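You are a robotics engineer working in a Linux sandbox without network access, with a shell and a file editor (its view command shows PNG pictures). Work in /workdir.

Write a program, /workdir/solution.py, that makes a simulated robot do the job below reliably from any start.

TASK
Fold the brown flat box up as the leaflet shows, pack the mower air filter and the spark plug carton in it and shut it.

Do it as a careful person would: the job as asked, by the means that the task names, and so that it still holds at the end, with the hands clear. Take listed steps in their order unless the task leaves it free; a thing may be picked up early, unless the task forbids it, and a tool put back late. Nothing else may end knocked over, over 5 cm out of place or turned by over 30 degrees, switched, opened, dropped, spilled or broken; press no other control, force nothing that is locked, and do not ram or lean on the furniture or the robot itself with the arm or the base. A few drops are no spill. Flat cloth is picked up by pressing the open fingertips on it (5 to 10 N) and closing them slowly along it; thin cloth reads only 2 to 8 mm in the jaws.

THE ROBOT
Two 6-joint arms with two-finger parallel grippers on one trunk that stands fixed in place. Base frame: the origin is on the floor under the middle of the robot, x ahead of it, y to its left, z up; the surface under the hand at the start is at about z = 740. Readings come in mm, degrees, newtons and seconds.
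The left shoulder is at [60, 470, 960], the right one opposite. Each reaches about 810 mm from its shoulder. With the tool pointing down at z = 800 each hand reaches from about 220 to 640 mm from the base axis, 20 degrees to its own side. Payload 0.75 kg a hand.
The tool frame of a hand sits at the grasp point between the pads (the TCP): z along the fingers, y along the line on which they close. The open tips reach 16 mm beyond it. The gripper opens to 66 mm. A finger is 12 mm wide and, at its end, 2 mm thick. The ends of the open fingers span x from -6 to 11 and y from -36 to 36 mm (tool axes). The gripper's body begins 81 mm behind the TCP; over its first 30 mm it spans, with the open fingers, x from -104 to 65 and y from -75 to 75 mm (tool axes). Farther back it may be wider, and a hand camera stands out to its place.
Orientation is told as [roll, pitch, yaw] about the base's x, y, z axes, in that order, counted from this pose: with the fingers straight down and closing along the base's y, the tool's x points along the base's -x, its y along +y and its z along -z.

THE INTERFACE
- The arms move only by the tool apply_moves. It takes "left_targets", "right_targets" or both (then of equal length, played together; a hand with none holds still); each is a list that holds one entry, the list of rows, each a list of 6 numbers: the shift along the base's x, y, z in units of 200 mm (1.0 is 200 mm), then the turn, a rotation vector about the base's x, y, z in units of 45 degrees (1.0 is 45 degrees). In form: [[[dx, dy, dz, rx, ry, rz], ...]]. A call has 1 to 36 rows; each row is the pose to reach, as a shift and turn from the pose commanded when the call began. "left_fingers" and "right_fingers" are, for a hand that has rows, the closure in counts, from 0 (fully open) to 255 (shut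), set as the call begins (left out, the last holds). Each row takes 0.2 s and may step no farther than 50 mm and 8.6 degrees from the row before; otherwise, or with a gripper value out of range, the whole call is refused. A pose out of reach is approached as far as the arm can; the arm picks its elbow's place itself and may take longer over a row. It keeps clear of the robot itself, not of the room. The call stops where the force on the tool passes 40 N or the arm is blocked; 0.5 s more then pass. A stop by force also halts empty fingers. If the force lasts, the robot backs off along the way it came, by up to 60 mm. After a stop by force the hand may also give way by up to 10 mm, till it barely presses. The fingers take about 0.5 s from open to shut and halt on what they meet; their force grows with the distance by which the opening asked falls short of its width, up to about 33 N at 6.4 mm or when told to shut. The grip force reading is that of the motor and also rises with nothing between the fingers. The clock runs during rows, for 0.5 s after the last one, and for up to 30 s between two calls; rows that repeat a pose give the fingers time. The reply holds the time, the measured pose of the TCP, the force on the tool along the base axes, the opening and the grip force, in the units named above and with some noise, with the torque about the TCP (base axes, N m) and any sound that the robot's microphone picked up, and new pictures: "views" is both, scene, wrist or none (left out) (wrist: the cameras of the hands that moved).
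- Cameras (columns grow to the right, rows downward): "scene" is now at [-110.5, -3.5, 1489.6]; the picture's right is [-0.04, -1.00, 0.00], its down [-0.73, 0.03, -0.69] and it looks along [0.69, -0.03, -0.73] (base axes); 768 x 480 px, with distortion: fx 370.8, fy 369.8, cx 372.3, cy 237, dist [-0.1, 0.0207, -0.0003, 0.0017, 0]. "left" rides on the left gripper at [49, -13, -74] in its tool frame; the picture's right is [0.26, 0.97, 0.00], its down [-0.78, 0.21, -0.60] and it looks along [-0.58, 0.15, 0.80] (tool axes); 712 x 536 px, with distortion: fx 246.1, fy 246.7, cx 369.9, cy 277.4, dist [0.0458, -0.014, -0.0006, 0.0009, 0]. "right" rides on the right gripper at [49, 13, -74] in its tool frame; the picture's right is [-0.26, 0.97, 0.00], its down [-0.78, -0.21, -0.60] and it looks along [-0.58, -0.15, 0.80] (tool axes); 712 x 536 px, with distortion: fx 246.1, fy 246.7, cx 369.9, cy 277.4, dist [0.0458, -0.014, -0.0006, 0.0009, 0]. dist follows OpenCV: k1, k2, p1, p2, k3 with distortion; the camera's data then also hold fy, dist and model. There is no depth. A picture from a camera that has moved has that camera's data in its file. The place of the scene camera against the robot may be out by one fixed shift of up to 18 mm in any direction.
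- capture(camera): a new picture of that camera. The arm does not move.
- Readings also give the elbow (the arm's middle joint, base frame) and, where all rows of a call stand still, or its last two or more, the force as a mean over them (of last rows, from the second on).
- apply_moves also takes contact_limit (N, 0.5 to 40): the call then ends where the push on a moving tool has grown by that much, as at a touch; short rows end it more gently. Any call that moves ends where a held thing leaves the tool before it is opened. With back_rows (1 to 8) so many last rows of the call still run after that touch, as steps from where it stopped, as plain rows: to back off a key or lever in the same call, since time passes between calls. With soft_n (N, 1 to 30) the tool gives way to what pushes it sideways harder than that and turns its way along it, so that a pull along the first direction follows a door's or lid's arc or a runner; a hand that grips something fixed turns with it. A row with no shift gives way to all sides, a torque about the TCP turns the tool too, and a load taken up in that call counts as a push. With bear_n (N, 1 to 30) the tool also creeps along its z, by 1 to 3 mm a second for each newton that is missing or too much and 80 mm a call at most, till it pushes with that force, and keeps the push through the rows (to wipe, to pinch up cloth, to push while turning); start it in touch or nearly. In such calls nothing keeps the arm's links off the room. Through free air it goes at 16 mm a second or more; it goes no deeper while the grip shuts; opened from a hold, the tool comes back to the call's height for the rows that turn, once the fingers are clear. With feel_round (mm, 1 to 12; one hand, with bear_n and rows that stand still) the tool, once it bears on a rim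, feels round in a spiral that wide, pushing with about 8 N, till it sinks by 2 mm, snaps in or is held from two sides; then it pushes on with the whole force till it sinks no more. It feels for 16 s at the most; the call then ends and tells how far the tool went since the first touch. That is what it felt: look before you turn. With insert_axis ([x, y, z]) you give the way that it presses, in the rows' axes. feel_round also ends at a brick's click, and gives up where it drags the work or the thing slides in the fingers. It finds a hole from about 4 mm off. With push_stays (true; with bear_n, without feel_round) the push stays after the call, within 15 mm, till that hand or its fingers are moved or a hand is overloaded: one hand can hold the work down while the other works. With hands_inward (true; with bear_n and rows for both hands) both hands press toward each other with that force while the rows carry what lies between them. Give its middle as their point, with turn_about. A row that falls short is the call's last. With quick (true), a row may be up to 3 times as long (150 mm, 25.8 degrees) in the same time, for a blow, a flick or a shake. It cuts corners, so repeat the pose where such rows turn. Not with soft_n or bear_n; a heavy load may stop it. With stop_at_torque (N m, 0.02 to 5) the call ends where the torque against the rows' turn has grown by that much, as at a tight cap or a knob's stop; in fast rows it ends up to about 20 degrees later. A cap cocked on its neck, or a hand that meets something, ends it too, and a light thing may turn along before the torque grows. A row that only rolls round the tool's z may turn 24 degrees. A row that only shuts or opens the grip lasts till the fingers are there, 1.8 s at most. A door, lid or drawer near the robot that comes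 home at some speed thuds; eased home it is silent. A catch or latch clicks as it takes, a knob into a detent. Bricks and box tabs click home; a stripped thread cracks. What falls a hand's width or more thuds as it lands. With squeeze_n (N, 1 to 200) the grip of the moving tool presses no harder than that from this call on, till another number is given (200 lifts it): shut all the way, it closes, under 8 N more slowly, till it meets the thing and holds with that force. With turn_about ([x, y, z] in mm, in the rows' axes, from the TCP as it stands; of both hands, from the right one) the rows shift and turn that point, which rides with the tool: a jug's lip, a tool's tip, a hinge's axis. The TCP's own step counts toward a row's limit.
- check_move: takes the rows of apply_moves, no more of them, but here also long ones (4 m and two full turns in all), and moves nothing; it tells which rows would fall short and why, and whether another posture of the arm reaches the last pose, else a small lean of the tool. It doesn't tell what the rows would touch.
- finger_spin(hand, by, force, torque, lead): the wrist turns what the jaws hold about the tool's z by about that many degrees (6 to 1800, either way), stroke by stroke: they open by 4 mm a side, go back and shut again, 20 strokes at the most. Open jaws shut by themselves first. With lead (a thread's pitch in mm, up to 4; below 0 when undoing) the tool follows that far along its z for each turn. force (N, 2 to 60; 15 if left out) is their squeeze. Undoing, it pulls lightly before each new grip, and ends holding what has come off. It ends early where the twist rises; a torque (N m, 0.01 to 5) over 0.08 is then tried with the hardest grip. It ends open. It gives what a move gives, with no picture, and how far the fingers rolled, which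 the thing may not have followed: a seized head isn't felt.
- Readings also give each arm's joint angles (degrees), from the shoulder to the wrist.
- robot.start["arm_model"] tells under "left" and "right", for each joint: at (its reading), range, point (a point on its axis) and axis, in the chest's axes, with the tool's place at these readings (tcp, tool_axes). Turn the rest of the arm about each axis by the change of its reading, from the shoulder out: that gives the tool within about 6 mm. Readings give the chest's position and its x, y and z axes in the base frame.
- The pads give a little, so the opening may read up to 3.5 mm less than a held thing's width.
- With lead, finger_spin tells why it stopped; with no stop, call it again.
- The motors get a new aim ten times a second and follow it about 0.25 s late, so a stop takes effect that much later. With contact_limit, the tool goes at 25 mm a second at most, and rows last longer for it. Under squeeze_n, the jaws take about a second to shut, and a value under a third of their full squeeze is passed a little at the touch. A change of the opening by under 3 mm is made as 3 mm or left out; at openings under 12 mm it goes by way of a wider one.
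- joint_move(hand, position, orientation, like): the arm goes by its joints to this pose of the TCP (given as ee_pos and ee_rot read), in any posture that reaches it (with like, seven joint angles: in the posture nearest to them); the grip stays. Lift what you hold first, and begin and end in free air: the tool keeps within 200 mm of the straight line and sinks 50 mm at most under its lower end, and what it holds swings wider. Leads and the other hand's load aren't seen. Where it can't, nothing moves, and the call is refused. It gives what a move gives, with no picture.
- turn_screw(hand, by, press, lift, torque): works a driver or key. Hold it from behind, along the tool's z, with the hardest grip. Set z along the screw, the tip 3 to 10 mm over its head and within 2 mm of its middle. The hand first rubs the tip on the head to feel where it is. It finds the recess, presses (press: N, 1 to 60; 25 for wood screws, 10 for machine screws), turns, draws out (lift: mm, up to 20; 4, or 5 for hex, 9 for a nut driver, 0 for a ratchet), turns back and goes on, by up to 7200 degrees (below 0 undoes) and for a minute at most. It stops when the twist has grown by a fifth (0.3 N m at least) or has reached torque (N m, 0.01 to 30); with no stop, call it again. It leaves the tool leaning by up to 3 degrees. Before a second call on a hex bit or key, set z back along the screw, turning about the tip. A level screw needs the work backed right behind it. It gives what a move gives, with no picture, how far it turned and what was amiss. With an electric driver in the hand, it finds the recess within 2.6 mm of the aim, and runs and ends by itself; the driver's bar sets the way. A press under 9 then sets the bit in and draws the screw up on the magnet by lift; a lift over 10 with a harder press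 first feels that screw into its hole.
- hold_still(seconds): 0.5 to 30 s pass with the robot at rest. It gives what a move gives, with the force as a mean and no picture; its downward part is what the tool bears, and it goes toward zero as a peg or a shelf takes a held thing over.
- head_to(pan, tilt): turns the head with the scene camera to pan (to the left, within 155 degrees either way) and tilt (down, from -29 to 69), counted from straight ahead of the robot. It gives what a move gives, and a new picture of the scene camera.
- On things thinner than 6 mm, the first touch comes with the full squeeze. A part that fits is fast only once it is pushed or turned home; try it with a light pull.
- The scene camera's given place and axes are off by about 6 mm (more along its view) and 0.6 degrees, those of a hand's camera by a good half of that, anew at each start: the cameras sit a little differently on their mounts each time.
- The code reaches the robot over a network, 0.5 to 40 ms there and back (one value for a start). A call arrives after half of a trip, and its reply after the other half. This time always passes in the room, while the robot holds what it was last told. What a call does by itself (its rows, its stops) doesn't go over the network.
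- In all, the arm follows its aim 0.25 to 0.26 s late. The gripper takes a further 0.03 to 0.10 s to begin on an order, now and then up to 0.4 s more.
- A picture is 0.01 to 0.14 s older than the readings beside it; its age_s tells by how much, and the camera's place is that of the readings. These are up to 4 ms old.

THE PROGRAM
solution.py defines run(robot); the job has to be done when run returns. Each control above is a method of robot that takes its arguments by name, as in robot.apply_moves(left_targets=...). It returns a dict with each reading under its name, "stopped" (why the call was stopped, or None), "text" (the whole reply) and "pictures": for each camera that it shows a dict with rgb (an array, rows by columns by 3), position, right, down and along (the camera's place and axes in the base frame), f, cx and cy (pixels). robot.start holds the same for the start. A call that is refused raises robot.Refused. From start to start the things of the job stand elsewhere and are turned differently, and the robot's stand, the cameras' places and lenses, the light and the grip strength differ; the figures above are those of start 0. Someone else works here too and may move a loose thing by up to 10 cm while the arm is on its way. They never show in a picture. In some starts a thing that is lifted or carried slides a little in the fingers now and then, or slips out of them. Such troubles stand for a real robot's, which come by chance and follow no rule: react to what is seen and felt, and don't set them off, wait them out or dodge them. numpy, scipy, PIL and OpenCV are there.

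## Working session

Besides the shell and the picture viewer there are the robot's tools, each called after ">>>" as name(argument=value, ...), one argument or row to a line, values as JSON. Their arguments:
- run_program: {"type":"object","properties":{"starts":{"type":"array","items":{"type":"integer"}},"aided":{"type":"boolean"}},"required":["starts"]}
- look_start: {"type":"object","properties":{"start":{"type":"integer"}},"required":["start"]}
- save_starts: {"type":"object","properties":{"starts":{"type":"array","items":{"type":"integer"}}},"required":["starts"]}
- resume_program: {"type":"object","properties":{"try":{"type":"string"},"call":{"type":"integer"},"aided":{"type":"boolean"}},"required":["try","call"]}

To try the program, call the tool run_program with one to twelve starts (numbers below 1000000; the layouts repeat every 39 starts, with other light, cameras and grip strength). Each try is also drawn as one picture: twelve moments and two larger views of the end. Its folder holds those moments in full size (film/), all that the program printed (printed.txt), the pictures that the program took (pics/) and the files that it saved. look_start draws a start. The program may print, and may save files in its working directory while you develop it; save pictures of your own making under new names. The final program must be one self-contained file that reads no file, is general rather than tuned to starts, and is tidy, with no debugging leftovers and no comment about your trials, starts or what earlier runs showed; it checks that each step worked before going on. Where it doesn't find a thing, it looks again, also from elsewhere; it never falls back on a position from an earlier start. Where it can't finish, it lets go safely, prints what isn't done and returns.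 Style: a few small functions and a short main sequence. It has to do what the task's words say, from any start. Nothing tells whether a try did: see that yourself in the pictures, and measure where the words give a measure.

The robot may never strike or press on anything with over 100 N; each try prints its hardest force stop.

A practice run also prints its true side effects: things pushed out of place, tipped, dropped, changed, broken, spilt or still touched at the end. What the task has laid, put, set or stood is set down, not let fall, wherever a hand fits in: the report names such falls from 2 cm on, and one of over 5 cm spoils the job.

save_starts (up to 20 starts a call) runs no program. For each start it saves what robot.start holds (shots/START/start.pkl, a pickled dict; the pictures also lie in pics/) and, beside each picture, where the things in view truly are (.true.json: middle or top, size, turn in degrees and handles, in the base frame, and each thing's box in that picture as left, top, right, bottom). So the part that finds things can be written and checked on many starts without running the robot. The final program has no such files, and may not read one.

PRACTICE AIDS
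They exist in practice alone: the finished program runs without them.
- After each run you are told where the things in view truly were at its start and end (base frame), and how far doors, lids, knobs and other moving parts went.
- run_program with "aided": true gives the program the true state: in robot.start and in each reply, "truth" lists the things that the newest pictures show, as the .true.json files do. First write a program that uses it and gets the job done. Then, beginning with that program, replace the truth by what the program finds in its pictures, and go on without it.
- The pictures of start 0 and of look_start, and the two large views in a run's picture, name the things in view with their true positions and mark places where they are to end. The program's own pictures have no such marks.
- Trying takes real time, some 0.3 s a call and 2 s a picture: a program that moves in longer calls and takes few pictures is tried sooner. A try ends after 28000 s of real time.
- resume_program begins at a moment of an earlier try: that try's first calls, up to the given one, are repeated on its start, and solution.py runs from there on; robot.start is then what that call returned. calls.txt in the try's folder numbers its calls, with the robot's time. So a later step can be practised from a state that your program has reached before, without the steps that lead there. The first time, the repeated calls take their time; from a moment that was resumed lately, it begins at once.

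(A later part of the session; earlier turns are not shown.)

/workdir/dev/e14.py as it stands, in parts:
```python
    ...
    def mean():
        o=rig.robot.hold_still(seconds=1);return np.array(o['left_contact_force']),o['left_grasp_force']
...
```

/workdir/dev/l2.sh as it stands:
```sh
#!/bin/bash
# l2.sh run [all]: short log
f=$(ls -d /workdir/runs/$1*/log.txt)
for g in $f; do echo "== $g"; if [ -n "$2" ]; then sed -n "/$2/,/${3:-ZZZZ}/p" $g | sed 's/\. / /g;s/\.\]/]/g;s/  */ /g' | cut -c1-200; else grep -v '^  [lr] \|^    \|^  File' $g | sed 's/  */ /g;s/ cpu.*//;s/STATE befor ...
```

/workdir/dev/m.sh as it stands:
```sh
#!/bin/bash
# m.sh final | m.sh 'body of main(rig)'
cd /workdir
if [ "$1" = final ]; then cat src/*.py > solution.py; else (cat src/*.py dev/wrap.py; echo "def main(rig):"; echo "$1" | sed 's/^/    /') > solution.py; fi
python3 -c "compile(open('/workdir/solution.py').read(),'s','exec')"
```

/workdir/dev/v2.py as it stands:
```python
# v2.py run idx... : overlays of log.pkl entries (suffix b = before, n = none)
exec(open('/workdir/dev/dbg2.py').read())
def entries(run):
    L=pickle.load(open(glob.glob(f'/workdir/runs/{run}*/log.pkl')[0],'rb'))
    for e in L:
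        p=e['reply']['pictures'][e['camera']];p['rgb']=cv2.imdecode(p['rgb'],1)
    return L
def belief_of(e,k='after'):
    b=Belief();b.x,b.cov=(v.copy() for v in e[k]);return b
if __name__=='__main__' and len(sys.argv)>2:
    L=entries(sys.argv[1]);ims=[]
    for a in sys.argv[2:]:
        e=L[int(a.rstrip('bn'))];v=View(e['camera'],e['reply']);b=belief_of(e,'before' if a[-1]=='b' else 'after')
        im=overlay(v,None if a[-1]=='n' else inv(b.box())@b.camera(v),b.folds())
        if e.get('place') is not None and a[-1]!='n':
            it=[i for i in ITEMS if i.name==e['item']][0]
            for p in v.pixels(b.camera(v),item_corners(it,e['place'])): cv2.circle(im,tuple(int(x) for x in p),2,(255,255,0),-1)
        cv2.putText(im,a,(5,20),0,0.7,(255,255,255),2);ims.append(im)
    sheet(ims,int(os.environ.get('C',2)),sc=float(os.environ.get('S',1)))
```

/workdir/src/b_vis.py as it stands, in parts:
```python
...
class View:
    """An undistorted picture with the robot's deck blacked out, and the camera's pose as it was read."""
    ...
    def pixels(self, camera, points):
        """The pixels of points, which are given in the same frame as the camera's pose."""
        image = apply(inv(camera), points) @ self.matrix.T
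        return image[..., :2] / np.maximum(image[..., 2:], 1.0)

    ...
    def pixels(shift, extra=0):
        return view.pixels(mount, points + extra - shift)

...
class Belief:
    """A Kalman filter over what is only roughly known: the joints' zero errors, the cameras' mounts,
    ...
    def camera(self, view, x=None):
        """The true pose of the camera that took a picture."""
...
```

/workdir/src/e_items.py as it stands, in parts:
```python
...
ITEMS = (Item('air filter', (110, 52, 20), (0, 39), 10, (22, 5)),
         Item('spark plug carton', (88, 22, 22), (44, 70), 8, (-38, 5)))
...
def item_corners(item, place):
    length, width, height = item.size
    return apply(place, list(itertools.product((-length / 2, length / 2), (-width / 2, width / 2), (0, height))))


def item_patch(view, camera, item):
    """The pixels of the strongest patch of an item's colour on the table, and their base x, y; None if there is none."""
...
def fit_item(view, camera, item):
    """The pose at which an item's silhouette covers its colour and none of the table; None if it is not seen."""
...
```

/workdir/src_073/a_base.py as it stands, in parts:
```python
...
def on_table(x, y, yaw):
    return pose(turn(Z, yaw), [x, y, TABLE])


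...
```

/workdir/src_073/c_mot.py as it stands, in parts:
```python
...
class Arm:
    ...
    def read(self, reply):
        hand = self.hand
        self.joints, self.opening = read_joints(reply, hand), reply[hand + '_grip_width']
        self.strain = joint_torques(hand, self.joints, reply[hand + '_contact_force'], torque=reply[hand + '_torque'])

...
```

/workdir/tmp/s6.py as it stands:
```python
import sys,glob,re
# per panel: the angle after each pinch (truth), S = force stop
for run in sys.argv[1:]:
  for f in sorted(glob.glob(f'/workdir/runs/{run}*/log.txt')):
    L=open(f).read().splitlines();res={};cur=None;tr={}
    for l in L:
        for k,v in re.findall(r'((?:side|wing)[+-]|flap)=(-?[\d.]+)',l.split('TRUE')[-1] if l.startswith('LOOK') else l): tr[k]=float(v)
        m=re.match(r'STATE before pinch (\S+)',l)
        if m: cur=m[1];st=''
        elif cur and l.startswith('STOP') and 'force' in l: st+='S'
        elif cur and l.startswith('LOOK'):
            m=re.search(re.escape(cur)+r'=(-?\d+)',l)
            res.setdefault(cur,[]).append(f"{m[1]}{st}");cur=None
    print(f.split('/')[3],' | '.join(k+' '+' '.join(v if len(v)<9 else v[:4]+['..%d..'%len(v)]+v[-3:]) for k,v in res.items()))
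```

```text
truly, at the end (base frame, mm): brown flat box middle [367.0, 41.0, 742.0], turned -1.0 degrees; mower air filter middle [480.0, -337.0, 750.0], turned -90.0 degrees; brown flat box inside top [367.0, 43.0, 743.0], turned -1.0 degrees; spark plug carton middle [373.0, -354.0, 751.0], turned 91.0 degrees; brown flat box right side middle [458.0, 40.0, 766.0], turned to 90.4 degrees (shut 90.0, open 0.0); brown flat box right back ear middle [432.0, 118.0, 766.0], turned to 90.0 degrees (shut 90.0, open 0.0); brown flat box right front ear middle [428.0, -38.0, 766.0], turned to 89.6 degrees (shut 90.0, open 0.0); brown flat box back wall middle [368.0, 141.0, 758.0], turned to 40.9 degrees (shut 90.0, open 0.0); brown flat box inner wall middle [366.0, -34.0, 768.0], turned to 99.0 degrees (shut 90.0, open 0.0); brown flat box wall top middle [366.0, -37.0, 791.0], turned to 80.0 degrees (shut 90.0, open 0.0); brown flat box front wall middle [366.0, -41.0, 766.0], turned to 89.5 degrees (shut 90.0, open 0.0); brown flat box right lid wing middle [455.0, 206.0, 840.0], turned to 93.9 degrees (shut 90.0, open 0.0); brown flat box left back ear middle [304.0, 120.0, 767.0], turned to 90.0 degrees (shut 90.0, open 0.0); leaflet middle [640.0, 102.0, 873.0], turned -94.0 degrees; brown flat box left side middle [275.0, 42.0, 766.0], turned to 88.8 degrees (shut 90.0, open 0.0); brown flat box lid middle [370.0, 218.0, 824.0], turned to 0.2 degrees (shut 90.0, open 0.0)
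truly, parts that move: brown flat box right side turns from 90 (shut) to 0 (open) degrees: 0 at the start, 0 to 140.1 on the way, 90.4 at the end; brown flat box right back ear turns from 90 (shut) to 0 (open) degrees: 0 at the start, -11.5 to 151.7 on the way, 90 at the end; brown flat box back wall turns from 90 (shut) to 0 (open) degrees: -0 at the start, -1.5 to 90.5 on the way, 40.9 at the end; brown flat box right front ear turns from 90 (shut) to 0 (open) degrees: -0 at the start, -11.6 to 147.3 on the way, 89.6 at the end; brown flat box left front ear turns from 90 (shut) to 0 (open) degrees: -0 at the start, -8.8 to 147.8 on the way, 89.6 at the end; brown flat box right lid wing turns from 90 (shut) to 0 (open) degrees: 0 at the start, 0 to 157.2 on the way, 93.9 at the end; brown flat box front wall turns from 90 (shut) to 0 (open) degrees: -0 at the start, -2.5 to 92.9 on the way, 89.5 at the end; brown flat box lid turns from 90 (shut) to 0 (open) degrees: 0 at the start, -0.5 to 13 on the way, 0.2 at the end
FAILED Trouble('the left arm cannot follow its path at [475.  -0. 787.]')

start 162: the program ran to its end; ended at 1700 s after 858 calls; force stops 0; side effects: none; picture: runs/074_start162/film.png
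truly, at the start (base frame, mm): brown flat box middle [339.0, 129.0, 741.0], turned 35.0 degrees; mower air filter middle [542.0, -98.0, 750.0], turned -34.0 degrees; brown flat box inside top [338.0, 130.0, 743.0], turned 35.0 degrees; spark plug carton middle [369.0, -225.0, 751.0], turned 145.0 degrees; brown flat box left side middle [244.0, 62.0, 741.0], turned to 0.0 degrees (shut 90.0, open 0.0); brown flat box left front ear middle [306.0, -26.0, 741.0], turned to -0.0 degrees (shut 90.0, open 0.0); brown flat box front wall middle [400.0, 42.0, 741.0], turned to -0.0 degrees (shut 90.0, open 0.0); brown flat box left back ear middle [183.0, 148.0, 741.0], turned to 0.0 degrees (shut 90.0, open 0.0); brown flat box wall top middle [416.0, 19.0, 741.0], turned to -0.0 degrees (shut 90.0, open 0.0); brown flat box back wall middle [277.0, 216.0, 741.0], turned to -0.0 degrees (shut 90.0, open 0.0); brown flat box inner wall middle [432.0, -3.0, 741.0], turned to -0.0 degrees (shut 90.0, open 0.0); brown flat box right side middle [433.0, 196.0, 741.0], turned to 0.0 degrees (shut 90.0, open 0.0); brown flat box right front ear middle [495.0, 108.0, 741.0], turned to -0.0 degrees (shut 90.0, open 0.0); brown flat box right back ear middle [372.0, 282.0, 741.0], turned to 0.0 degrees (shut 90.0, open 0.0); brown flat box left lid wing middle [131.0, 239.0, 741.0], turned to 0.0 degrees (shut 90.0, open 0.0); brown flat box lid middle [219.0, 298.0, 741.0], turned to -0.0 degrees (shut 90.0, open 0.0)
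truly, at the end (base frame, mm): brown flat box middle [370.0, 34.0, 741.0], turned 0.0 degrees; mower air filter middle [390.0, 39.0, 753.0], turned -90.0 degrees; brown flat box inside top [370.0, 35.0, 743.0], turned 0.0 degrees; brown flat box back wall middle [370.0, 116.0, 766.0], turned to 87.5 degrees (shut 90.0, open 0.0); brown flat box right back ear middle [434.0, 112.0, 765.0], turned to 89.6 degrees (shut 90.0, open 0.0); leaflet middle [663.0, 208.0, 873.0], turned -92.0 degrees; brown flat box wall top middle [371.0, -45.0, 790.0], turned to 90.7 degrees (shut 90.0, open 0.0); brown flat box lid middle [370.0, 41.0, 789.0], turned to 93.9 degrees (shut 90.0, open 0.0); brown flat box front wall middle [371.0, -48.0, 766.0], turned to 89.4 degrees (shut 90.0, open 0.0); brown flat box inner wall middle [371.0, -41.0, 766.0], turned to 88.5 degrees (shut 90.0, open 0.0); brown flat box left lid wing middle [284.0, 38.0, 770.0], turned to 93.0 degrees (shut 90.0, open 0.0); brown flat box right front ear middle [432.0, -45.0, 765.0], turned to 89.6 degrees (shut 90.0, open 0.0); brown flat box left side middle [279.0, 33.0, 766.0], turned to 89.6 degrees (shut 90.0, open 0.0); brown flat box right side middle [461.0, 34.0, 766.0], turned to 91.3 degrees (shut 90.0, open 0.0)
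truly, parts that move: brown flat box left side turns from 90 (shut) to 0 (open) degrees: 0 at the start, 0 to 137.2 on the way, 89.6 at the end; brown flat box left front ear turns from 90 (shut) to 0 (open) degrees: -0 at the start, -5.4 to 145.6 on the way, 89.6 at the end; brown flat box front wall turns from 90 (shut) to 0 (open) degrees: -0 at the start, -1.1 to 93.2 on the way, 89.4 at the end; brown flat box left back ear turns from 90 (shut) to 0 (open) degrees: 0 at the start, -5.4 to 154.6 on the way, 90.1 at the end; brown flat box wall top turns from 90 (shut) to 0 (open) degrees: -0 at the start, -0.1 to 97.5 on the way, 90.7 at the end; brown flat box back wall turns from 90 (shut) to 0 (open) degrees: -0 at the start, -1.2 to 90.5 on the way, 87.5 at the end; brown flat box inner wall turns from 90 (shut) to 0 (open) degrees: -0 at the start, -0 to 106 on the way, 88.5 at the end; brown flat box right side turns from 90 (shut) to 0 (open) degrees: 0 at the start, 0 to 140.6 on the way, 91.3 at the end
done

start 171: the program ran to its end; ended at 1741 s after 884 calls; force stops 0; side effects: none; picture: runs/074_start171/film.png
truly, at the start (base frame, mm): brown flat box middle [408.0, 246.0, 741.0], turned 16.0 degrees; mower air filter middle [333.0, -150.0, 750.0], turned 124.0 degrees; brown flat box inside top [407.0, 248.0, 743.0], turned 16.0 degrees; spark plug carton middle [310.0, -24.0, 751.0], turned -10.0 degrees; brown flat box left front ear middle [326.0, 111.0, 741.0], turned to -0.0 degrees (shut 90.0, open 0.0); brown flat box inner wall middle [453.0, 91.0, 741.0], turned to 0.0 degrees (shut 90.0, open 0.0); brown flat box wall top middle [445.0, 117.0, 741.0], turned to -0.0 degrees (shut 90.0, open 0.0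); brown flat box front wall middle [437.0, 144.0, 741.0], turned to -0.0 degrees (shut 90.0, open 0.0); brown flat box left side middle [296.0, 214.0, 741.0], turned to 0.0 degrees (shut 90.0, open 0.0); brown flat box back wall middle [378.0, 348.0, 741.0], turned to -0.0 degrees (shut 90.0, open 0.0); brown flat box right side middle [520.0, 278.0, 741.0], turned to 0.0 degrees (shut 90.0, open 0.0); brown flat box left back ear middle [267.0, 316.0, 741.0], turned to 0.0 degrees (shut 90.0, open 0.0); brown flat box right back ear middle [490.0, 380.0, 741.0], turned to 0.0 degrees (shut 90.0, open 0.0); brown flat box right front ear middle [549.0, 175.0, 741.0], turned to -0.0 degrees (shut 90.0, open 0.0); brown flat box lid middle [350.0, 445.0, 741.0], turned to 0.0 degrees (shut 90.0, open 0.0); brown flat box left lid wing middle [248.0, 419.0, 741.0], turned to 0.0 degrees (shut 90.0, open 0.0)
truly, at the end (base frame, mm): brown flat box middle [364.0, 30.0, 741.0], turned -2.0 degrees; mower air filter middle [386.0, 38.0, 753.0], turned 88.0 degrees; brown flat box inside top [364.0, 32.0, 743.0], turned -2.0 degrees; brown flat box back wall middle [366.0, 113.0, 766.0], turned to 87.6 degrees (shut 90.0, open 0.0); brown flat box right back ear middle [430.0, 106.0, 765.0], turned to 89.5 degrees (shut 90.0, open 0.0); brown flat box wall top middle [361.0, -49.0, 791.0], turned to 89.7 degrees (shut 90.0, open 0.0); brown flat box lid middle [364.0, 37.0, 788.0], turned to 94.5 degrees (shut 90.0, open 0.0); brown flat box front wall middle [361.0, -52.0, 766.0], turned to 89.4 degrees (shut 90.0, open 0.0); brown flat box inner wall middle [361.0, -45.0, 766.0], turned to 89.5 degrees (shut 90.0, open 0.0); brown flat box left lid wing middle [278.0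, 37.0, 769.0], turned to 93.3 degrees (shut 90.0, open 0.0); brown flat box right front ear middle [423.0, -50.0, 765.0], turned to 89.6 degrees (shut 90.0, open 0.0); brown flat box lid flap middle [361.0, -40.0, 765.0], turned to 85.2 degrees (shut 90.0, open 0.0); brown flat box left side middle [272.0, 33.0, 766.0], turned to 89.8 degrees (shut 90.0, open 0.0); leaflet middle [700.0, 193.0, 873.0], turned -108.0 degrees
truly, parts that move: brown flat box left front ear turns from 90 (shut) to 0 (open) degrees: -0 at the start, -21.6 to 146.9 on the way, 89.6 at the end; brown flat box inner wall turns from 90 (shut) to 0 (open) degrees: 0 at the start, 0 to 107 on the way, 89.5 at the end; brown flat box wall top turns from 90 (shut) to 0 (open) degrees: -0 at the start, -0.1 to 97.3 on the way, 89.7 at the end; brown flat box front wall turns from 90 (shut) to 0 (open) degrees: -0 at the start, -1.4 to 92.2 on the way, 89.4 at the end; brown flat box left side turns from 90 (shut) to 0 (open) degrees: 0 at the start, 0 to 144 on the way, 89.8 at the end; brown flat box back wall turns from 90 (shut) to 0 (open) degrees: -0 at the start, -1.3 to 90.5 on the way, 87.6 at the end; brown flat box right side turns from 90 (shut) to 0 (open) degrees: 0 at the start, 0 to 140.7 on the way, 91.5 at the end; brown flat box left back ear turns from 90 (shut) to 0 (open) degrees: 0 at the start, -21.6 to 154.6 on the way, 90 at the end
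done

start 177: the program ran to its end; ended at 1697 s after 856 calls; force stops 1, the hardest at 43 N; side effects: none; picture: runs/074_start177/film.png
truly, at the start (base frame, mm): brown flat box middle [462.0, 165.0, 741.0], turned -8.0 degrees; mower air filter middle [355.0, -94.0, 750.0], turned 161.0 degrees; brown flat box inside top [462.0, 166.0, 743.0], turned -8.0 degrees; spark plug carton middle [502.0, -179.0, 751.0], turned 151.0 degrees; brown flat box left side middle [347.0, 180.0, 741.0], turned to 0.0 degrees (shut 90.0, open 0.0); brown flat box left front ear middle [333.0, 74.0, 741.0], turned to -0.0 degrees (shut 90.0, open 0.0); brown flat box front wall middle [448.0, 59.0, 741.0], turned to -0.0 degrees (shut 90.0, open 0.0); brown flat box left back ear middle [361.0, 285.0, 741.0], turned to 0.0 degrees (shut 90.0, open 0.0); brown flat box wall top middle [444.0, 32.0, 741.0], turned to -0.0 degrees (shut 90.0, open 0.0); brown flat box inner wall middle [440.0, 5.0, 741.0], turned to 0.0 degrees (shut 90.0, open 0.0); brown flat box back wall middle [476.0, 270.0, 741.0], turned to -0.0 degrees (shut 90.0, open 0.0); brown flat box right side middle [577.0, 149.0, 741.0], turned to 0.0 degrees (shut 90.0, open 0.0); brown flat box right front ear middle [563.0, 43.0, 741.0], turned to -0.0 degrees (shut 90.0, open 0.0); brown flat box left lid wing middle [385.0, 387.0, 741.0], turned to 0.0 degrees (shut 90.0, open 0.0); brown flat box lid middle [490.0, 370.0, 741.0], turned to 0.0 degrees (shut 90.0, open 0.0); brown flat box right back ear middle [591.0, 254.0, 741.0], turned to 0.0 degrees (shut 90.0, open 0.0)
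truly, at the end (base frame, mm): brown flat box middle [362.0, 41.0, 741.0], turned 1.0 degrees; mower air filter middle [383.0, 50.0, 753.0], turned 91.0 degrees; brown flat box inside top [362.0, 43.0, 743.0], turned 1.0 degrees; spark plug carton middle [502.0, -179.0, 751.0], turned 151.0 degrees; brown flat box lid flap middle [359.0, 276.0, 889.0], turned to 60.6 degrees (shut 90.0, open 0.0); brown flat box lid middle [360.0, 220.0, 821.0], turned to -0.3 degrees (shut 90.0, open 0.0); brown flat box left lid wing middle [275.0, 209.0, 838.0], turned to 95.7 degrees (shut 90.0, open 0.0); brown flat box right lid wing middle [446.0, 212.0, 838.0], turned to 91.4 degrees (shut 90.0, open 0.0); brown flat box back wall middle [361.0, 142.0, 757.0], turned to 39.5 degrees (shut 90.0, open 0.0); brown flat box left back ear middle [297.0, 118.0, 766.0], turned to 90.0 degrees (shut 90.0, open 0.0); brown flat box right back ear middle [425.0, 120.0, 766.0], turned to 90.0 degrees (shut 90.0, open 0.0); brown flat box wall top middle [364.0, -37.0, 791.0], turned to 79.7 degrees (shut 90.0, open 0.0); brown flat box front wall middle [364.0, -41.0, 766.0], turned to 89.5 degrees (shut 90.0, open 0.0); brown flat box inner wall middle [363.0, -34.0, 768.0], turned to 99.3 degrees (shut 90.0, open 0.0); brown flat box right front ear middle [426.0, -36.0, 766.0], turned to 89.6 degrees (shut 90.0, open 0.0); brown flat box left side middle [271.0, 40.0, 766.0], turned to 89.2 degrees (shut 90.0, open 0.0)
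truly, parts that move: brown flat box left side turns from 90 (shut) to 0 (open) degrees: 0 at the start, 0 to 143.4 on the way, 89.2 at the end; brown flat box left front ear turns from 90 (shut) to 0 (open) degrees: -0 at the start, -20 to 147.2 on the way, 89.6 at the end; brown flat box front wall turns from 90 (shut) to 0 (open) degrees: -0 at the start, -1.4 to 92.7 on the way, 89.5 at the end; brown flat box left back ear turns from 90 (shut) to 0 (open) degrees: 0 at the start, -20 to 153.3 on the way, 90 at the end; brown flat box wall top turns from 90 (shut) to 0 (open) degrees: -0 at the start, -0.1 to 98.1 on the way, 79.7 at the end; brown flat box inner wall turns from 90 (shut) to 0 (open) degrees: 0 at the start, 0 to 107.6 on the way, 99.3 at the end; brown flat box back wall turns from 90 (shut) to 0 (open) degrees: -0 at the start, -1.8 to 90.5 on the way, 39.5 at the end; brown flat box right side turns from 90 (shut) to 0 (open) degrees: 0 at the start, 0 to 138.4 on the way, 90.5 at the end
FAILED Trouble('the spark plug carton cannot be moved')

start 187: the program ran to its end; ended at 1482 s after 738 calls; force stops 0; side effects: none; picture: runs/074_start187/film.png
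truly, at the start (base frame, mm): brown flat box middle [261.0, 80.0, 741.0], turned 10.0 degrees; mower air filter middle [444.0, -126.0, 750.0], turned 46.0 degrees; brown flat box inside top [261.0, 82.0, 743.0], turned 10.0 degrees; spark plug carton middle [342.0, -314.0, 751.0], turned -72.0 degrees; brown flat box right side middle [375.0, 100.0, 741.0], turned to 0.0 degrees (shut 90.0, open 0.0); brown flat box right back ear middle [357.0, 204.0, 741.0], turned to 0.0 degrees (shut 90.0, open 0.0); brown flat box right front ear middle [394.0, -6.0, 741.0], turned to -0.0 degrees (shut 90.0, open 0.0); brown flat box back wall middle [243.0, 185.0, 741.0], turned to -0.0 degrees (shut 90.0, open 0.0); brown flat box front wall middle [279.0, -25.0, 741.0], turned to -0.0 degrees (shut 90.0, open 0.0); brown flat box wall top middle [284.0, -52.0, 741.0], turned to -0.0 degrees (shut 90.0, open 0.0); brown flat box inner wall middle [289.0, -79.0, 741.0], turned to -0.0 degrees (shut 90.0, open 0.0); brown flat box right lid wing middle [329.0, 305.0, 741.0], turned to 0.0 degrees (shut 90.0, open 0.0); brown flat box lid middle [225.0, 284.0, 741.0], turned to -0.0 degrees (shut 90.0, open 0.0); brown flat box left front ear middle [165.0, -46.0, 741.0], turned to -0.0 degrees (shut 90.0, open 0.0); leaflet middle [671.0, 186.0, 873.0], turned -101.0 degrees; brown flat box lid flap middle [209.0, 379.0, 741.0], turned to 0.0 degrees (shut 90.0, open 0.0)
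truly, at the end (base frame, mm): brown flat box middle [369.0, 37.0, 741.0], turned 1.0 degrees; mower air filter middle [390.0, 37.0, 753.0], turned 91.0 degrees; brown flat box inside top [369.0, 38.0, 743.0], turned 1.0 degrees; brown flat box back wall middle [367.0, 119.0, 766.0], turned to 87.6 degrees (shut 90.0, open 0.0); brown flat box right back ear middle [431.0, 116.0, 765.0], turned to 89.5 degrees (shut 90.0, open 0.0); brown flat box wall top middle [371.0, -42.0, 790.0], turned to 91.3 degrees (shut 90.0, open 0.0); brown flat box lid middle [369.0, 44.0, 787.0], turned to 94.9 degrees (shut 90.0, open 0.0); brown flat box front wall middle [371.0, -45.0, 766.0], turned to 89.4 degrees (shut 90.0, open 0.0); leaflet middle [671.0, 186.0, 873.0], turned -101.0 degrees; brown flat box inner wall middle [371.0, -38.0, 766.0], turned to 87.9 degrees (shut 90.0, open 0.0); brown flat box right front ear middle [432.0, -40.0, 765.0], turned to 89.6 degrees (shut 90.0, open 0.0); brown flat box left lid wing middle [283.0, 39.0, 768.0], turned to 92.8 degrees (shut 90.0, open 0.0); brown flat box left side middle [277.0, 35.0, 766.0], turned to 89.7 degrees (shut 90.0, open 0.0)
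truly, parts that move: brown flat box right side turns from 90 (shut) to 0 (open) degrees: 0 at the start, 0 to 139.8 on the way, 91.5 at the end; brown flat box right back ear turns from 90 (shut) to 0 (open) degrees: 0 at the start, -11 to 150.1 on the way, 89.5 at the end; brown flat box right front ear turns from 90 (shut) to 0 (open) degrees: -0 at the start, -11 to 146.1 on the way, 89.6 at the end; brown flat box back wall turns from 90 (shut) to 0 (open) degrees: -0 at the start, -1.5 to 90.5 on the way, 87.6 at the end; brown flat box front wall turns from 90 (shut) to 0 (open) degrees: -0 at the start, -1.8 to 92.5 on the way, 89.4 at the end; brown flat box wall top turns from 90 (shut) to 0 (open) degrees: -0 at the start, -0.1 to 99 on the way, 91.3 at the end; brown flat box inner wall turns from 90 (shut) to 0 (open) degrees: -0 at the start, -0 to 108.1 on the way, 87.9 at the end; brown flat box right lid wing turns from 90 (shut) to 0 (open) degrees: 0 at the start, 0 to 156.1 on the way, 93.1 at the end
done

start 188: the program ran to its end; ended at 1611 s after 799 calls; force stops 0; side effects: none; picture: runs/074_start188/film.png
truly, at the start (base frame, mm): brown flat box middle [351.0, -9.0, 741.0], turned 22.0 degrees; mower air filter middle [505.0, -251.0, 750.0], turned -115.0 degrees; brown flat box inside top [350.0, -7.0, 743.0], turned 22.0 degrees; spark plug carton middle [294.0, -255.0, 751.0], turned 153.0 degrees; brown flat box inner wall middle [412.0, -158.0, 741.0], turned to -0.0 degrees (shut 90.0, open 0.0); brown flat box back wall middle [311.0, 90.0, 741.0], turned to -0.0 degrees (shut 90.0, open 0.0); brown flat box left back ear middle [204.0, 45.0, 741.0], turned to 0.0 degrees (shut 90.0, open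 0.0); brown flat box wall top middle [401.0, -133.0, 741.0], turned to -0.0 degrees (shut 90.0, open 0.0); brown flat box left front ear middle [284.0, -152.0, 741.0], turned to -0.0 degrees (shut 90.0, open 0.0); brown flat box lid middle [273.0, 183.0, 741.0], turned to -0.0 degrees (shut 90.0, open 0.0); brown flat box left side middle [243.0, -53.0, 741.0], turned to 0.0 degrees (shut 90.0, open 0.0); brown flat box left lid wing middle [173.0, 146.0, 741.0], turned to 0.0 degrees (shut 90.0, open 0.0); brown flat box front wall middle [391.0, -107.0, 741.0], turned to -0.0 degrees (shut 90.0, open 0.0); brown flat box right back ear middle [418.0, 133.0, 741.0], turned to 0.0 degrees (shut 90.0, open 0.0); brown flat box right side middle [458.0, 35.0, 741.0], turned to 0.0 degrees (shut 90.0, open 0.0); brown flat box right lid wing middle [370.0, 226.0, 741.0], turned to 0.0 degrees (shut 90.0, open 0.0)
truly, at the end (base frame, mm): brown flat box middle [367.0, 30.0, 741.0], turned -1.0 degrees; mower air filter middle [387.0, 39.0, 753.0], turned -91.0 degrees; brown flat box inside top [367.0, 32.0, 743.0], turned -1.0 degrees; brown flat box back wall middle [369.0, 113.0, 766.0], turned to 87.5 degrees (shut 90.0, open 0.0); brown flat box right back ear middle [432.0, 107.0, 766.0], turned to 89.5 degrees (shut 90.0, open 0.0); brown flat box wall top middle [365.0, -48.0, 791.0], turned to 90.5 degrees (shut 90.0, open 0.0); brown flat box front wall middle [365.0, -51.0, 766.0], turned to 89.4 degrees (shut 90.0, open 0.0); brown flat box lid middle [367.0, 37.0, 788.0], turned to 94.1 degrees (shut 90.0, open 0.0); brown flat box inner wall middle [365.0, -44.0, 766.0], turned to 88.7 degrees (shut 90.0, open 0.0); brown flat box right front ear middle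 [427.0, -50.0, 766.0], turned to 89.6 degrees (shut 90.0, open 0.0); brown flat box lid flap middle [365.0, -40.0, 766.0], turned to 85.6 degrees (shut 90.0, open 0.0); brown flat box left lid wing middle [280.0, 37.0, 769.0], turned to 91.8 degrees (shut 90.0, open 0.0); brown flat box left side middle [275.0, 33.0, 766.0], turned to 89.6 degrees (shut 90.0, open 0.0)
truly, parts that move: brown flat box inner wall turns from 90 (shut) to 0 (open) degrees: -0 at the start, -0 to 108 on the way, 88.7 at the end; brown flat box back wall turns from 90 (shut) to 0 (open) degrees: -0 at the start, -0.4 to 90.5 on the way, 87.5 at the end; brown flat box left back ear turns from 90 (shut) to 0 (open) degrees: 0 at the start, -15.6 to 152.8 on the way, 90.1 at the end; brown flat box wall top turns from 90 (shut) to 0 (open) degrees: -0 at the start, -0.1 to 97.2 on the way, 90.5 at the end; brown flat box left front ear turns from 90 (shut) to 0 (open) degrees: -0 at the start, -15.7 to 146.5 on the way, 89.6 at the end; brown flat box lid turns from 90 (shut) to 0 (open) degrees: -0 at the start, -0.3 to 94.1 on the way, 94.1 at the end; brown flat box left side turns from 90 (shut) to 0 (open) degrees: 0 at the start, 0 to 141.8 on the way, 89.6 at the end; brown flat box left lid wing turns from 90 (shut) to 0 (open) degrees: 0 at the start, 0 to 155.4 on the way, 91.8 at the end
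done

start 190: the program ran to its end; ended at 1646 s after 831 calls; force stops 0; side effects: none; picture: runs/074_start190/film.png
truly, at the start (base frame, mm): brown flat box middle [285.0, 38.0, 741.0], turned -14.0 degrees; mower air filter middle [409.0, -241.0, 750.0], turned -155.0 degrees; brown flat box inside top [286.0, 40.0, 743.0], turned -14.0 degrees; spark plug carton middle [307.0, -240.0, 751.0], turned 80.0 degrees; brown flat box right side middle [398.0, 10.0, 741.0], turned to 0.0 degrees (shut 90.0, open 0.0); brown flat box right back ear middle [423.0, 113.0, 741.0], turned to 0.0 degrees (shut 90.0, open 0.0); brown flat box back wall middle [311.0, 141.0, 741.0], turned to -0.0 degrees (shut 90.0, open 0.0); brown flat box right front ear middle [372.0, -94.0, 741.0], turned to -0.0 degrees (shut 90.0, open 0.0); brown flat box front wall middle [259.0, -65.0, 741.0], turned to -0.0 degrees (shut 90.0, open 0.0); brown flat box wall top middle [253.0, -92.0, 741.0], turned to -0.0 degrees (shut 90.0, open 0.0); brown flat box left side middle [173.0, 67.0, 741.0], turned to 0.0 degrees (shut 90.0, open 0.0); brown flat box inner wall middle [246.0, -118.0, 741.0], turned to 0.0 degrees (shut 90.0, open 0.0); leaflet middle [624.0, 62.0, 873.0], turned -93.0 degrees; brown flat box left back ear middle [199.0, 169.0, 741.0], turned to 0.0 degrees (shut 90.0, open 0.0); brown flat box right lid wing middle [439.0, 217.0, 741.0], turned to 0.0 degrees (shut 90.0, open 0.0); brown flat box lid middle [336.0, 239.0, 741.0], turned to 0.0 degrees (shut 90.0, open 0.0)
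truly, at the end (base frame, mm): brown flat box middle [369.0, 38.0, 741.0], turned -1.0 degrees; brown flat box inside top [369.0, 39.0, 743.0], turned -1.0 degrees; spark plug carton middle [329.0, 40.0, 754.0], turned 88.0 degrees; brown flat box back wall middle [371.0, 120.0, 766.0], turned to 87.6 degrees (shut 90.0, open 0.0); brown flat box right back ear middle [434.0, 115.0, 766.0], turned to 89.5 degrees (shut 90.0, open 0.0); brown flat box wall top middle [367.0, -41.0, 791.0], turned to 90.3 degrees (shut 90.0, open 0.0); brown flat box lid middle [369.0, 45.0, 787.0], turned to 94.8 degrees (shut 90.0, open 0.0); brown flat box front wall middle [367.0, -44.0, 766.0], turned to 89.4 degrees (shut 90.0, open 0.0); brown flat box left lid wing middle [284.0, 44.0, 768.0], turned to 94.8 degrees (shut 90.0, open 0.0); brown flat box inner wall middle [367.0, -37.0, 766.0], turned to 88.9 degrees (shut 90.0, open 0.0); brown flat box right front ear middle [430.0, -42.0, 766.0], turned to 89.6 degrees (shut 90.0, open 0.0); brown flat box left side middle [277.0, 39.0, 766.0], turned to 89.7 degrees (shut 90.0, open 0.0); brown flat box lid flap middle [368.0, -33.0, 764.0], turned to 84.9 degrees (shut 90.0, open 0.0)
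truly, parts that move: brown flat box right side turns from 90 (shut) to 0 (open) degrees: 0 at the start, 0 to 143.8 on the way, 89.8 at the end; brown flat box right back ear turns from 90 (shut) to 0 (open) degrees: 0 at the start, -21.6 to 149.9 on the way, 89.5 at the end; brown flat box back wall turns from 90 (shut) to 0 (open) degrees: -0 at the start, -1.5 to 90.5 on the way, 87.6 at the end; brown flat box right front ear turns from 90 (shut) to 0 (open) degrees: -0 at the start, -21.6 to 144.8 on the way, 89.6 at the end; brown flat box front wall turns from 90 (shut) to 0 (open) degrees: -0 at the start, -1 to 91.6 on the way, 89.4 at the end; brown flat box wall top turns from 90 (shut) to 0 (open) degrees: -0 at the start, -0.1 to 98.2 on the way, 90.3 at the end; brown flat box left side turns from 90 (shut) to 0 (open) degrees: 0 at the start, 0 to 141.5 on the way, 89.7 at the end; brown flat box inner wall turns from 90 (shut) to 0 (open) degrees: 0 at the start, 0 to 108.3 on the way, 88.9 at the end
done
```

```bash
cd /workdir && dev/m.sh final; dev/l2.sh 074_start177 'SHOVE' | grep -v "^ [lr] " | cut -c1-170 | head -70
```

```text
== /workdir/runs/074_start177/log.txt
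SHOVE 0
STATE before pack call 764 clock 1501.3 real 2344
ITEM [94] scene air filter (array([ 481.4, -335.3]), -91) | TRUE ([483.0, -331.0, 750.0], 90.0)
LOOK [95] BAD 36/372 [361.7 7.4 2.8] | TRUE B[342, 152, 741]13 cpu 0.1
LOOK [95] ok 430/6 [344.1 149.2 11.9] | TRUE B[342, 152, 741]13 cpu 0.1
STATE before slide_box 363.7212748927433 38.0 call 767 clock 1506.7 real 2352
LOOK [96, 97] ok 442/8 183/2 [364.3 38.1 0.7] | TRUE B[362, 41, 741]1 cpu 0.3
STATE before carry air filter call 778 clock 1527.5 real 2371
ITEM [98] right air filter (array([ 482.5, -336.3]), 90) | TRUE ([483.0, -331.0, 750.0], 90.0)
ITEM [99] right air filter (array([ 482.2, -336.1]), 90) | TRUE ([483.0, -331.0, 750.0], 90.0)
ITEM [100] scene air filter (array([387.9, 46.6]), 92) | TRUE ([383.0, 50.0, 753.0], 91.0)
LOOK [101] ok 441/6 [364.7 39.1 0.6] | TRUE B[362, 41, 741]1 cpu 0.1
ITEM [102] scene spark plug carton (array([ 499.6, -181.5]), 149) | TRUE ([502.0, -179.0, 751.0], 151.0)
LOOK [103] ok 443/7 [364 38.8 0.4] | TRUE B[362, 41, 741]1 cpu 0.1
STATE before carry spark plug carton call 799 clock 1562.1 real 2408
ITEM [104] right spark plug carton None | TRUE ([502.0, -179.0, 751.0], 151.0)
ITEM [105] scene spark plug carton (array([ 499.5, -181.5]), 149) | TRUE ([502.0, -179.0, 751.0], 151.0)
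LOOK [106] ok 441/5 [364.6 38.4 0.7] | TRUE B[362, 41, 741]1 cpu 0.2
STATE before carry spark plug carton call 806 clock 1579.0 real 2422
ITEM [107] right spark plug carton None | TRUE ([502.0, -179.0, 751.0], 151.0)
ITEM [108] scene spark plug carton (array([ 499.7, -181.5]), 148) | TRUE ([502.0, -179.0, 751.0], 151.0)
LOOK [109] ok 446/5 [364.1 39.2 0.3] | TRUE B[362, 41, 741]1 cpu 0.2
STATE before carry spark plug carton call 813 clock 1595.7 real 2435
ITEM [110] right spark plug carton None | TRUE ([502.0, -179.0, 751.0], 151.0)
ITEM [111] scene spark plug carton (array([ 499.6, -181.5]), 149) | TRUE ([502.0, -179.0, 751.0], 151.0)
LOOK [112] ok 440/7 [364.6 38.7 0.6] | TRUE B[362, 41, 741]1 cpu 0.1
STATE before carry spark plug carton call 820 clock 1612.6 real 2449
ITEM [113] right spark plug carton None | TRUE ([502.0, -179.0, 751.0], 151.0)
ITEM [114] scene spark plug carton (array([ 499.4, -181.5]), 149) | TRUE ([502.0, -179.0, 751.0], 151.0)
LOOK [115] ok 444/6 [364 39.2 0.3] | TRUE B[362, 41, 741]1 cpu 0.1
STATE before carry spark plug carton call 827 clock 1629.2 real 2463
ITEM [116] right spark plug carton None | TRUE ([502.0, -179.0, 751.0], 151.0)
ITEM [117] scene spark plug carton (array([ 499.5, -181.6]), 149) | TRUE ([502.0, -179.0, 751.0], 151.0)
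LOOK [118] ok 443/7 [364.6 38.7 0.6] | TRUE B[362, 41, 741]1 cpu 0.2
STATE before carry spark plug carton call 834 clock 1646.3 real 2478
ITEM [119] right spark plug carton None | TRUE ([502.0, -179.0, 751.0], 151.0)
ITEM [120] scene spark plug carton (array([ 499.6, -181.5]), 148) | TRUE ([502.0, -179.0, 751.0], 151.0)
LOOK [121] ok 444/6 [364 39.1 0.3] | TRUE B[362, 41, 741]1 cpu 0.1
STATE before carry spark plug carton call 841 clock 1663.0 real 2492
ITEM [122] right spark plug carton None | TRUE ([502.0, -179.0, 751.0], 151.0)
ITEM [123] scene spark plug carton (array([ 499.5, -181.4]), 148) | TRUE ([502.0, -179.0, 751.0], 151.0)
LOOK [124] ok 437/7 [364.6 38.7 0.6] | TRUE B[362, 41, 741]1 cpu 0.1
STATE before carry spark plug carton call 848 clock 1679.7 real 2507
ITEM [125] right spark plug carton None | TRUE ([502.0, -179.0, 751.0], 151.0)
ITEM [126] scene spark plug carton (array([ 499.4, -181.3]), 148) | TRUE ([502.0, -179.0, 751.0], 151.0)
LOOK [127] ok 447/6 [364 39 0.3] | TRUE B[362, 41, 741]1 cpu 0.1
Traceback (most recent call last):
 File "solution.py", line 1708, in run
 try: main(rig);note('DONE');print('done')
 ~~~~^^^^^
 File "solution.py", line 1721, in main
 steps(rig,pack)
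 ~~~~~^^^^^^^^^^
 File "solution.py", line 1704, in steps
 for step in STEPS[STEPS.index(first):None if last is None else STEPS.index(last)+1]: step(rig)
 ~~~~^^^^^
 File "solution.py", line 1686, in g
 save_state(rig,name+' '+' '.join(str(getattr(x,'name',x)) for x in a if isinstance(x,(str,int,float,Item))));return f(rig,*a,**k)
 ~^^^^^^^^^^^^
 File "solution.py", line 1069, in pack
 bring(rig, item, slot, packed)
 ~~~~~^^^^^^^^^^^^^^^^^^^^^^^^^
 File "solution.py", line 1041, in bring
 raise Trouble(f'the {item.name} cannot be moved')
<run_path>.Trouble: the spark plug carton cannot be moved

STATE before end call 855 clock 1696.3 real 2520
PEEK [128] 
```

```bash
cd /workdir && python3 tmp/s6.py 074; dev/l2.sh 074_start143 'STATE before roll_front' 'STATE before crease_lid' | grep -v "^ [lr] " | cut -c1-210 | sed 's/ cpu.*//;s/ clock.*//'
```

```text
074_start136 side+ -0 2 14 30 74 81 | side- 5 12 35 73 80 85 | wing+ 7 7 14 31 ..10.. 88SS 88SSS 97 | wing- 9 14 31 67 91 | flap 10 38 59
074_start143 side+ 10 11 29 70 78 83 | side- 10 10 31 70 78 85 | wing+ 5 14 31 59 91 | wing- 11 11 24 49 70 94 | flap -1 8 38 53 48 64
074_start155 side+ 11 27 67 80 85 | side- 7 28 67 80 84 | wing+ 14 19 28 73 91 | wing- 11 28 70 93 | flap 9 35 59
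074_start157 side+ 12 29 71 78 82 | side- 9 31 74 82 | wing+ 14 13 28 66 91 | wing- 10 18 29 73 89 112 | flap 10 35 59 62
074_start158 side+ 10 27 68 80 84 | side- 5 28 66 78 83 | wing+ 8 17 28 67 92 | wing- 10 29 73 93 | flap 9 34 55 58 66
074_start161 side+ 3 14 28 72 80 84 | side- 10 30 73 80 82 | wing+ 15 27 25 38 66 87 94S | wing- 13 18 23 28 75 97 | flap 17 17 37 61
074_start162 side+ 10 26 70 79 84 | side- 5 7 23 69 82 | wing+ 3 5 7 23 57 89 | wing- 10 10 26 71 94 | flap 1 14 34 56 61
074_start171 side+ 9 27 71 79 85 | side- 9 30 69 81 84 | wing+ 1 15 14 14 38 65 88 89 | wing- 10 25 50 86 94 | flap 3 7 41 60
074_start177 side+ 8 39 69 81 83 | side- 9 13 31 72 80 85 | wing+ 11 14 12 22 42 68 91 | wing- 9 16 37 71 95 | flap 2 7S 44 57 63
074_start187 side+ 13 29 66 79 84 | side- 9 26 69 80 83 | wing+ 5 14 30 72 93 | wing- 11 28 58 93 | flap 14 22 35 60
074_start188 side+ 11 27 67 80 83 | side- 1 6 25 69 75 83 | wing+ 14 19 28 71 92 | wing- 12 27 52 86 93 | flap 4 7 35 63
074_start190 side+ 10 38 63 81 81 86 | side- 12 32 69 80 84 | wing+ 11 15 30 69 92 | wing- 13 22 44 70 95 | flap 7 37 62
== /workdir/runs/074_start143/log.txt
STATE before roll_front call 412
STATE before slide_box 310 95 call 412
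LOOK [56, 57] ok 309/1 155/3 [312.5 96.2 0 ] | TRUE B[312, 96, 742]0 !!front ear+=80
STATE before raise_front call 421
LOOK [58, 59] ok 317/1 184/1 [310.2 100.2 0.2] front=49 | TRUE B[311, 100, 742]0 !!front ear+=86
STATE before slide_box 310 95 call 440
LOOK [60, 61] ok 288/7 158/3 [311.6 98.5 0.3] | TRUE B[312, 99, 741]0 !!front ear+=86
STATE before push_over call 448
STOP stopped in row 4 (right hand): the held thing left the tool; the commanded pose is now the measured one
STOP stopped in row 4 (right hand): the held thing left the tool; the commanded pose is now the measured one
STATE before seat_inner_wall call 468
LOOK [62, 63] ok 344/4 213/1 [319.7 105.2 0.7] front=88 rim=82 inner=97 side+=90 front ear+=90 side-=84 front ear-=90 | TRUE B[320, 106, 742]1 !!rim=74 !!inner=105
HEARD click, click
LOOK [64, 65] ok 361/2 217/0 [317.4 98.9 0.7] side+=91 side-=82 | TRUE B[317, 100, 742]1 !!side-=89
STATE before crease_lid call 489
```

```bash
cd /workdir && cat dev/t4.py | head -40; cat > tmp/i1.py <<'E'
import sys,pickle,glob,cv2,numpy as np
sys.path.insert(0,'/workdir')
exec(''.join(open(f).read() for f in sorted(glob.glob('/workdir/src/*.py'))))
tiles=[]
for a in sys.argv[1:]:
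    run,i=a.split(':');e=pickle.load(open(glob.glob(f'/workdir/runs/{run}*/log.pkl')[0],'rb'))[int(i)]
    r=e['reply'];p=r['pictures'][e['camera']];p['rgb']=cv2.imdecode(p['rgb'],1)
    v=View(e['camera'],r);b=Belief();b.x,b.cov=e['after'];cam=b.camera(v);item=[t for t in ITEMS if t.name==e['item']][0]
    im=v.rgb.clip(0,255).astype(np.uint8).copy();pa=item_patch(v,cam,item);f=fit_item(v,cam,item)
    print(a,None if pa is None else (len(pa[0]),pa[1].mean(0).round(),np.ptp(pa[1],axis=0).round()),None if f is None else f[:2,3].round(1))
    if pa is not None: im[pa[0][:,1],pa[0][:,0]]=(255,0,255)
    T=[t for t in r['truth'] if t['name'].endswith(item.name)]
    if T: cv2.polylines(im,[cv2.convexHull(v.pixels(cam,item_corners(item,on_table(*T[0]['centre'][:2],T[0]['yaw']))).astype(np.int32))],True,(0,255,0))
    tiles.append(cv2.resize(im[...,::-1],(534,402)))
while len(tiles)%3: tiles.append(np.zeros_like(tiles[0]))
cv2.imwrite('/workdir/tmp/v.png',np.vstack([np.hstack(tiles[i:i+3]) for i in range(0,len(tiles),3)]))
E
grep -n "^ITEM.* None" runs/06[78]*/log.txt runs/07[24]*/log.txt | cut -c1-150
```

```text
# t4.py runs... : replays item fits offline
exec(open('/workdir/dev/v2.py').read().split("if __name__")[0])
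errs=[]
for r in sys.argv[1:]:
  for d in sorted(glob.glob(f'/workdir/runs/{r}*/log.pkl')):
    name=d.split('/')[3];L=pickle.load(open(d,'rb'));n=0
    for i,e in enumerate(L):
        if 'item' not in e: continue
        n+=1
        if n>int(os.environ.get('N',22)): break
        p=e['reply']['pictures'][e['camera']];p['rgb']=cv2.imdecode(p['rgb'],1)
        v=View(e['camera'],e['reply']);b=belief_of(e);it=[k for k in ITEMS if k.name==e['item']][0]
        t=[t for t in e['reply'].get('truth') or [] if t['name'].endswith(it.name)]
        if not t: continue
        T=on_table(*t[0]['centre'][:2],t[0]['yaw'])
        def err(P):
            if P is None: return None
            D=inv(T)@P;return np.r_[D[:2,3],(np.degrees(np.arctan2(D[1,0],D[0,0]))+90)%180-90]
        new,old=err(fit_item(v,b.camera(v),it)),err(e['place'])
        if new is not None and old is not None: errs.append([np.abs(old),np.abs(new)])
        if new is None or old is None or np.abs(new-old).max()>3 or np.abs(new).max()>10: print(name,i,e['camera'],it.name,old,new)
print(len(errs),np.mean(errs,0))
runs/067_start80/log.txt:25:ITEM [3] right air filter None | TRUE ([396.0, -282.0, 750.0], 77.0)
runs/067_start86/log.txt:25:ITEM [3] right air filter None | TRUE ([444.0, -117.0, 750.0], 13.0)
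runs/068_start92/log.txt:25:ITEM [3] right air filter None | TRUE ([391.0, -194.0, 750.0], 58.0)
runs/074_start177/log.txt:724:ITEM [104] right spark plug carton None | TRUE ([502.0, -179.0, 751.0], 151.0)
runs/074_start177/log.txt:732:ITEM [107] right spark plug carton None | TRUE ([502.0, -179.0, 751.0], 151.0)
runs/074_start177/log.txt:740:ITEM [110] right spark plug carton None | TRUE ([502.0, -179.0, 751.0], 151.0)
runs/074_start177/log.txt:748:ITEM [113] right spark plug carton None | TRUE ([502.0, -179.0, 751.0], 151.0)
runs/074_start177/log.txt:756:ITEM [116] right spark plug carton None | TRUE ([502.0, -179.0, 751.0], 151.0)
runs/074_start177/log.txt:764:ITEM [119] right spark plug carton None | TRUE ([502.0, -179.0, 751.0], 151.0)
runs/074_start177/log.txt:772:ITEM [122] right spark plug carton None | TRUE ([502.0, -179.0, 751.0], 151.0)
runs/074_start177/log.txt:780:ITEM [125] right spark plug carton None | TRUE ([502.0, -179.0, 751.0], 151.0)
```

```bash
cd /workdir && python3 tmp/i1.py 074_start177:104 074_start177:107 074_start177:102
```

```text
074_start177:104 (784, array([ 471., -168.]), array([26., 32.])) None
074_start177:107 (571, array([ 469., -166.]), array([20., 29.])) None
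074_start177:102 (206, array([ 495., -179.]), array([80., 53.])) [ 499.6 -181.5]
```

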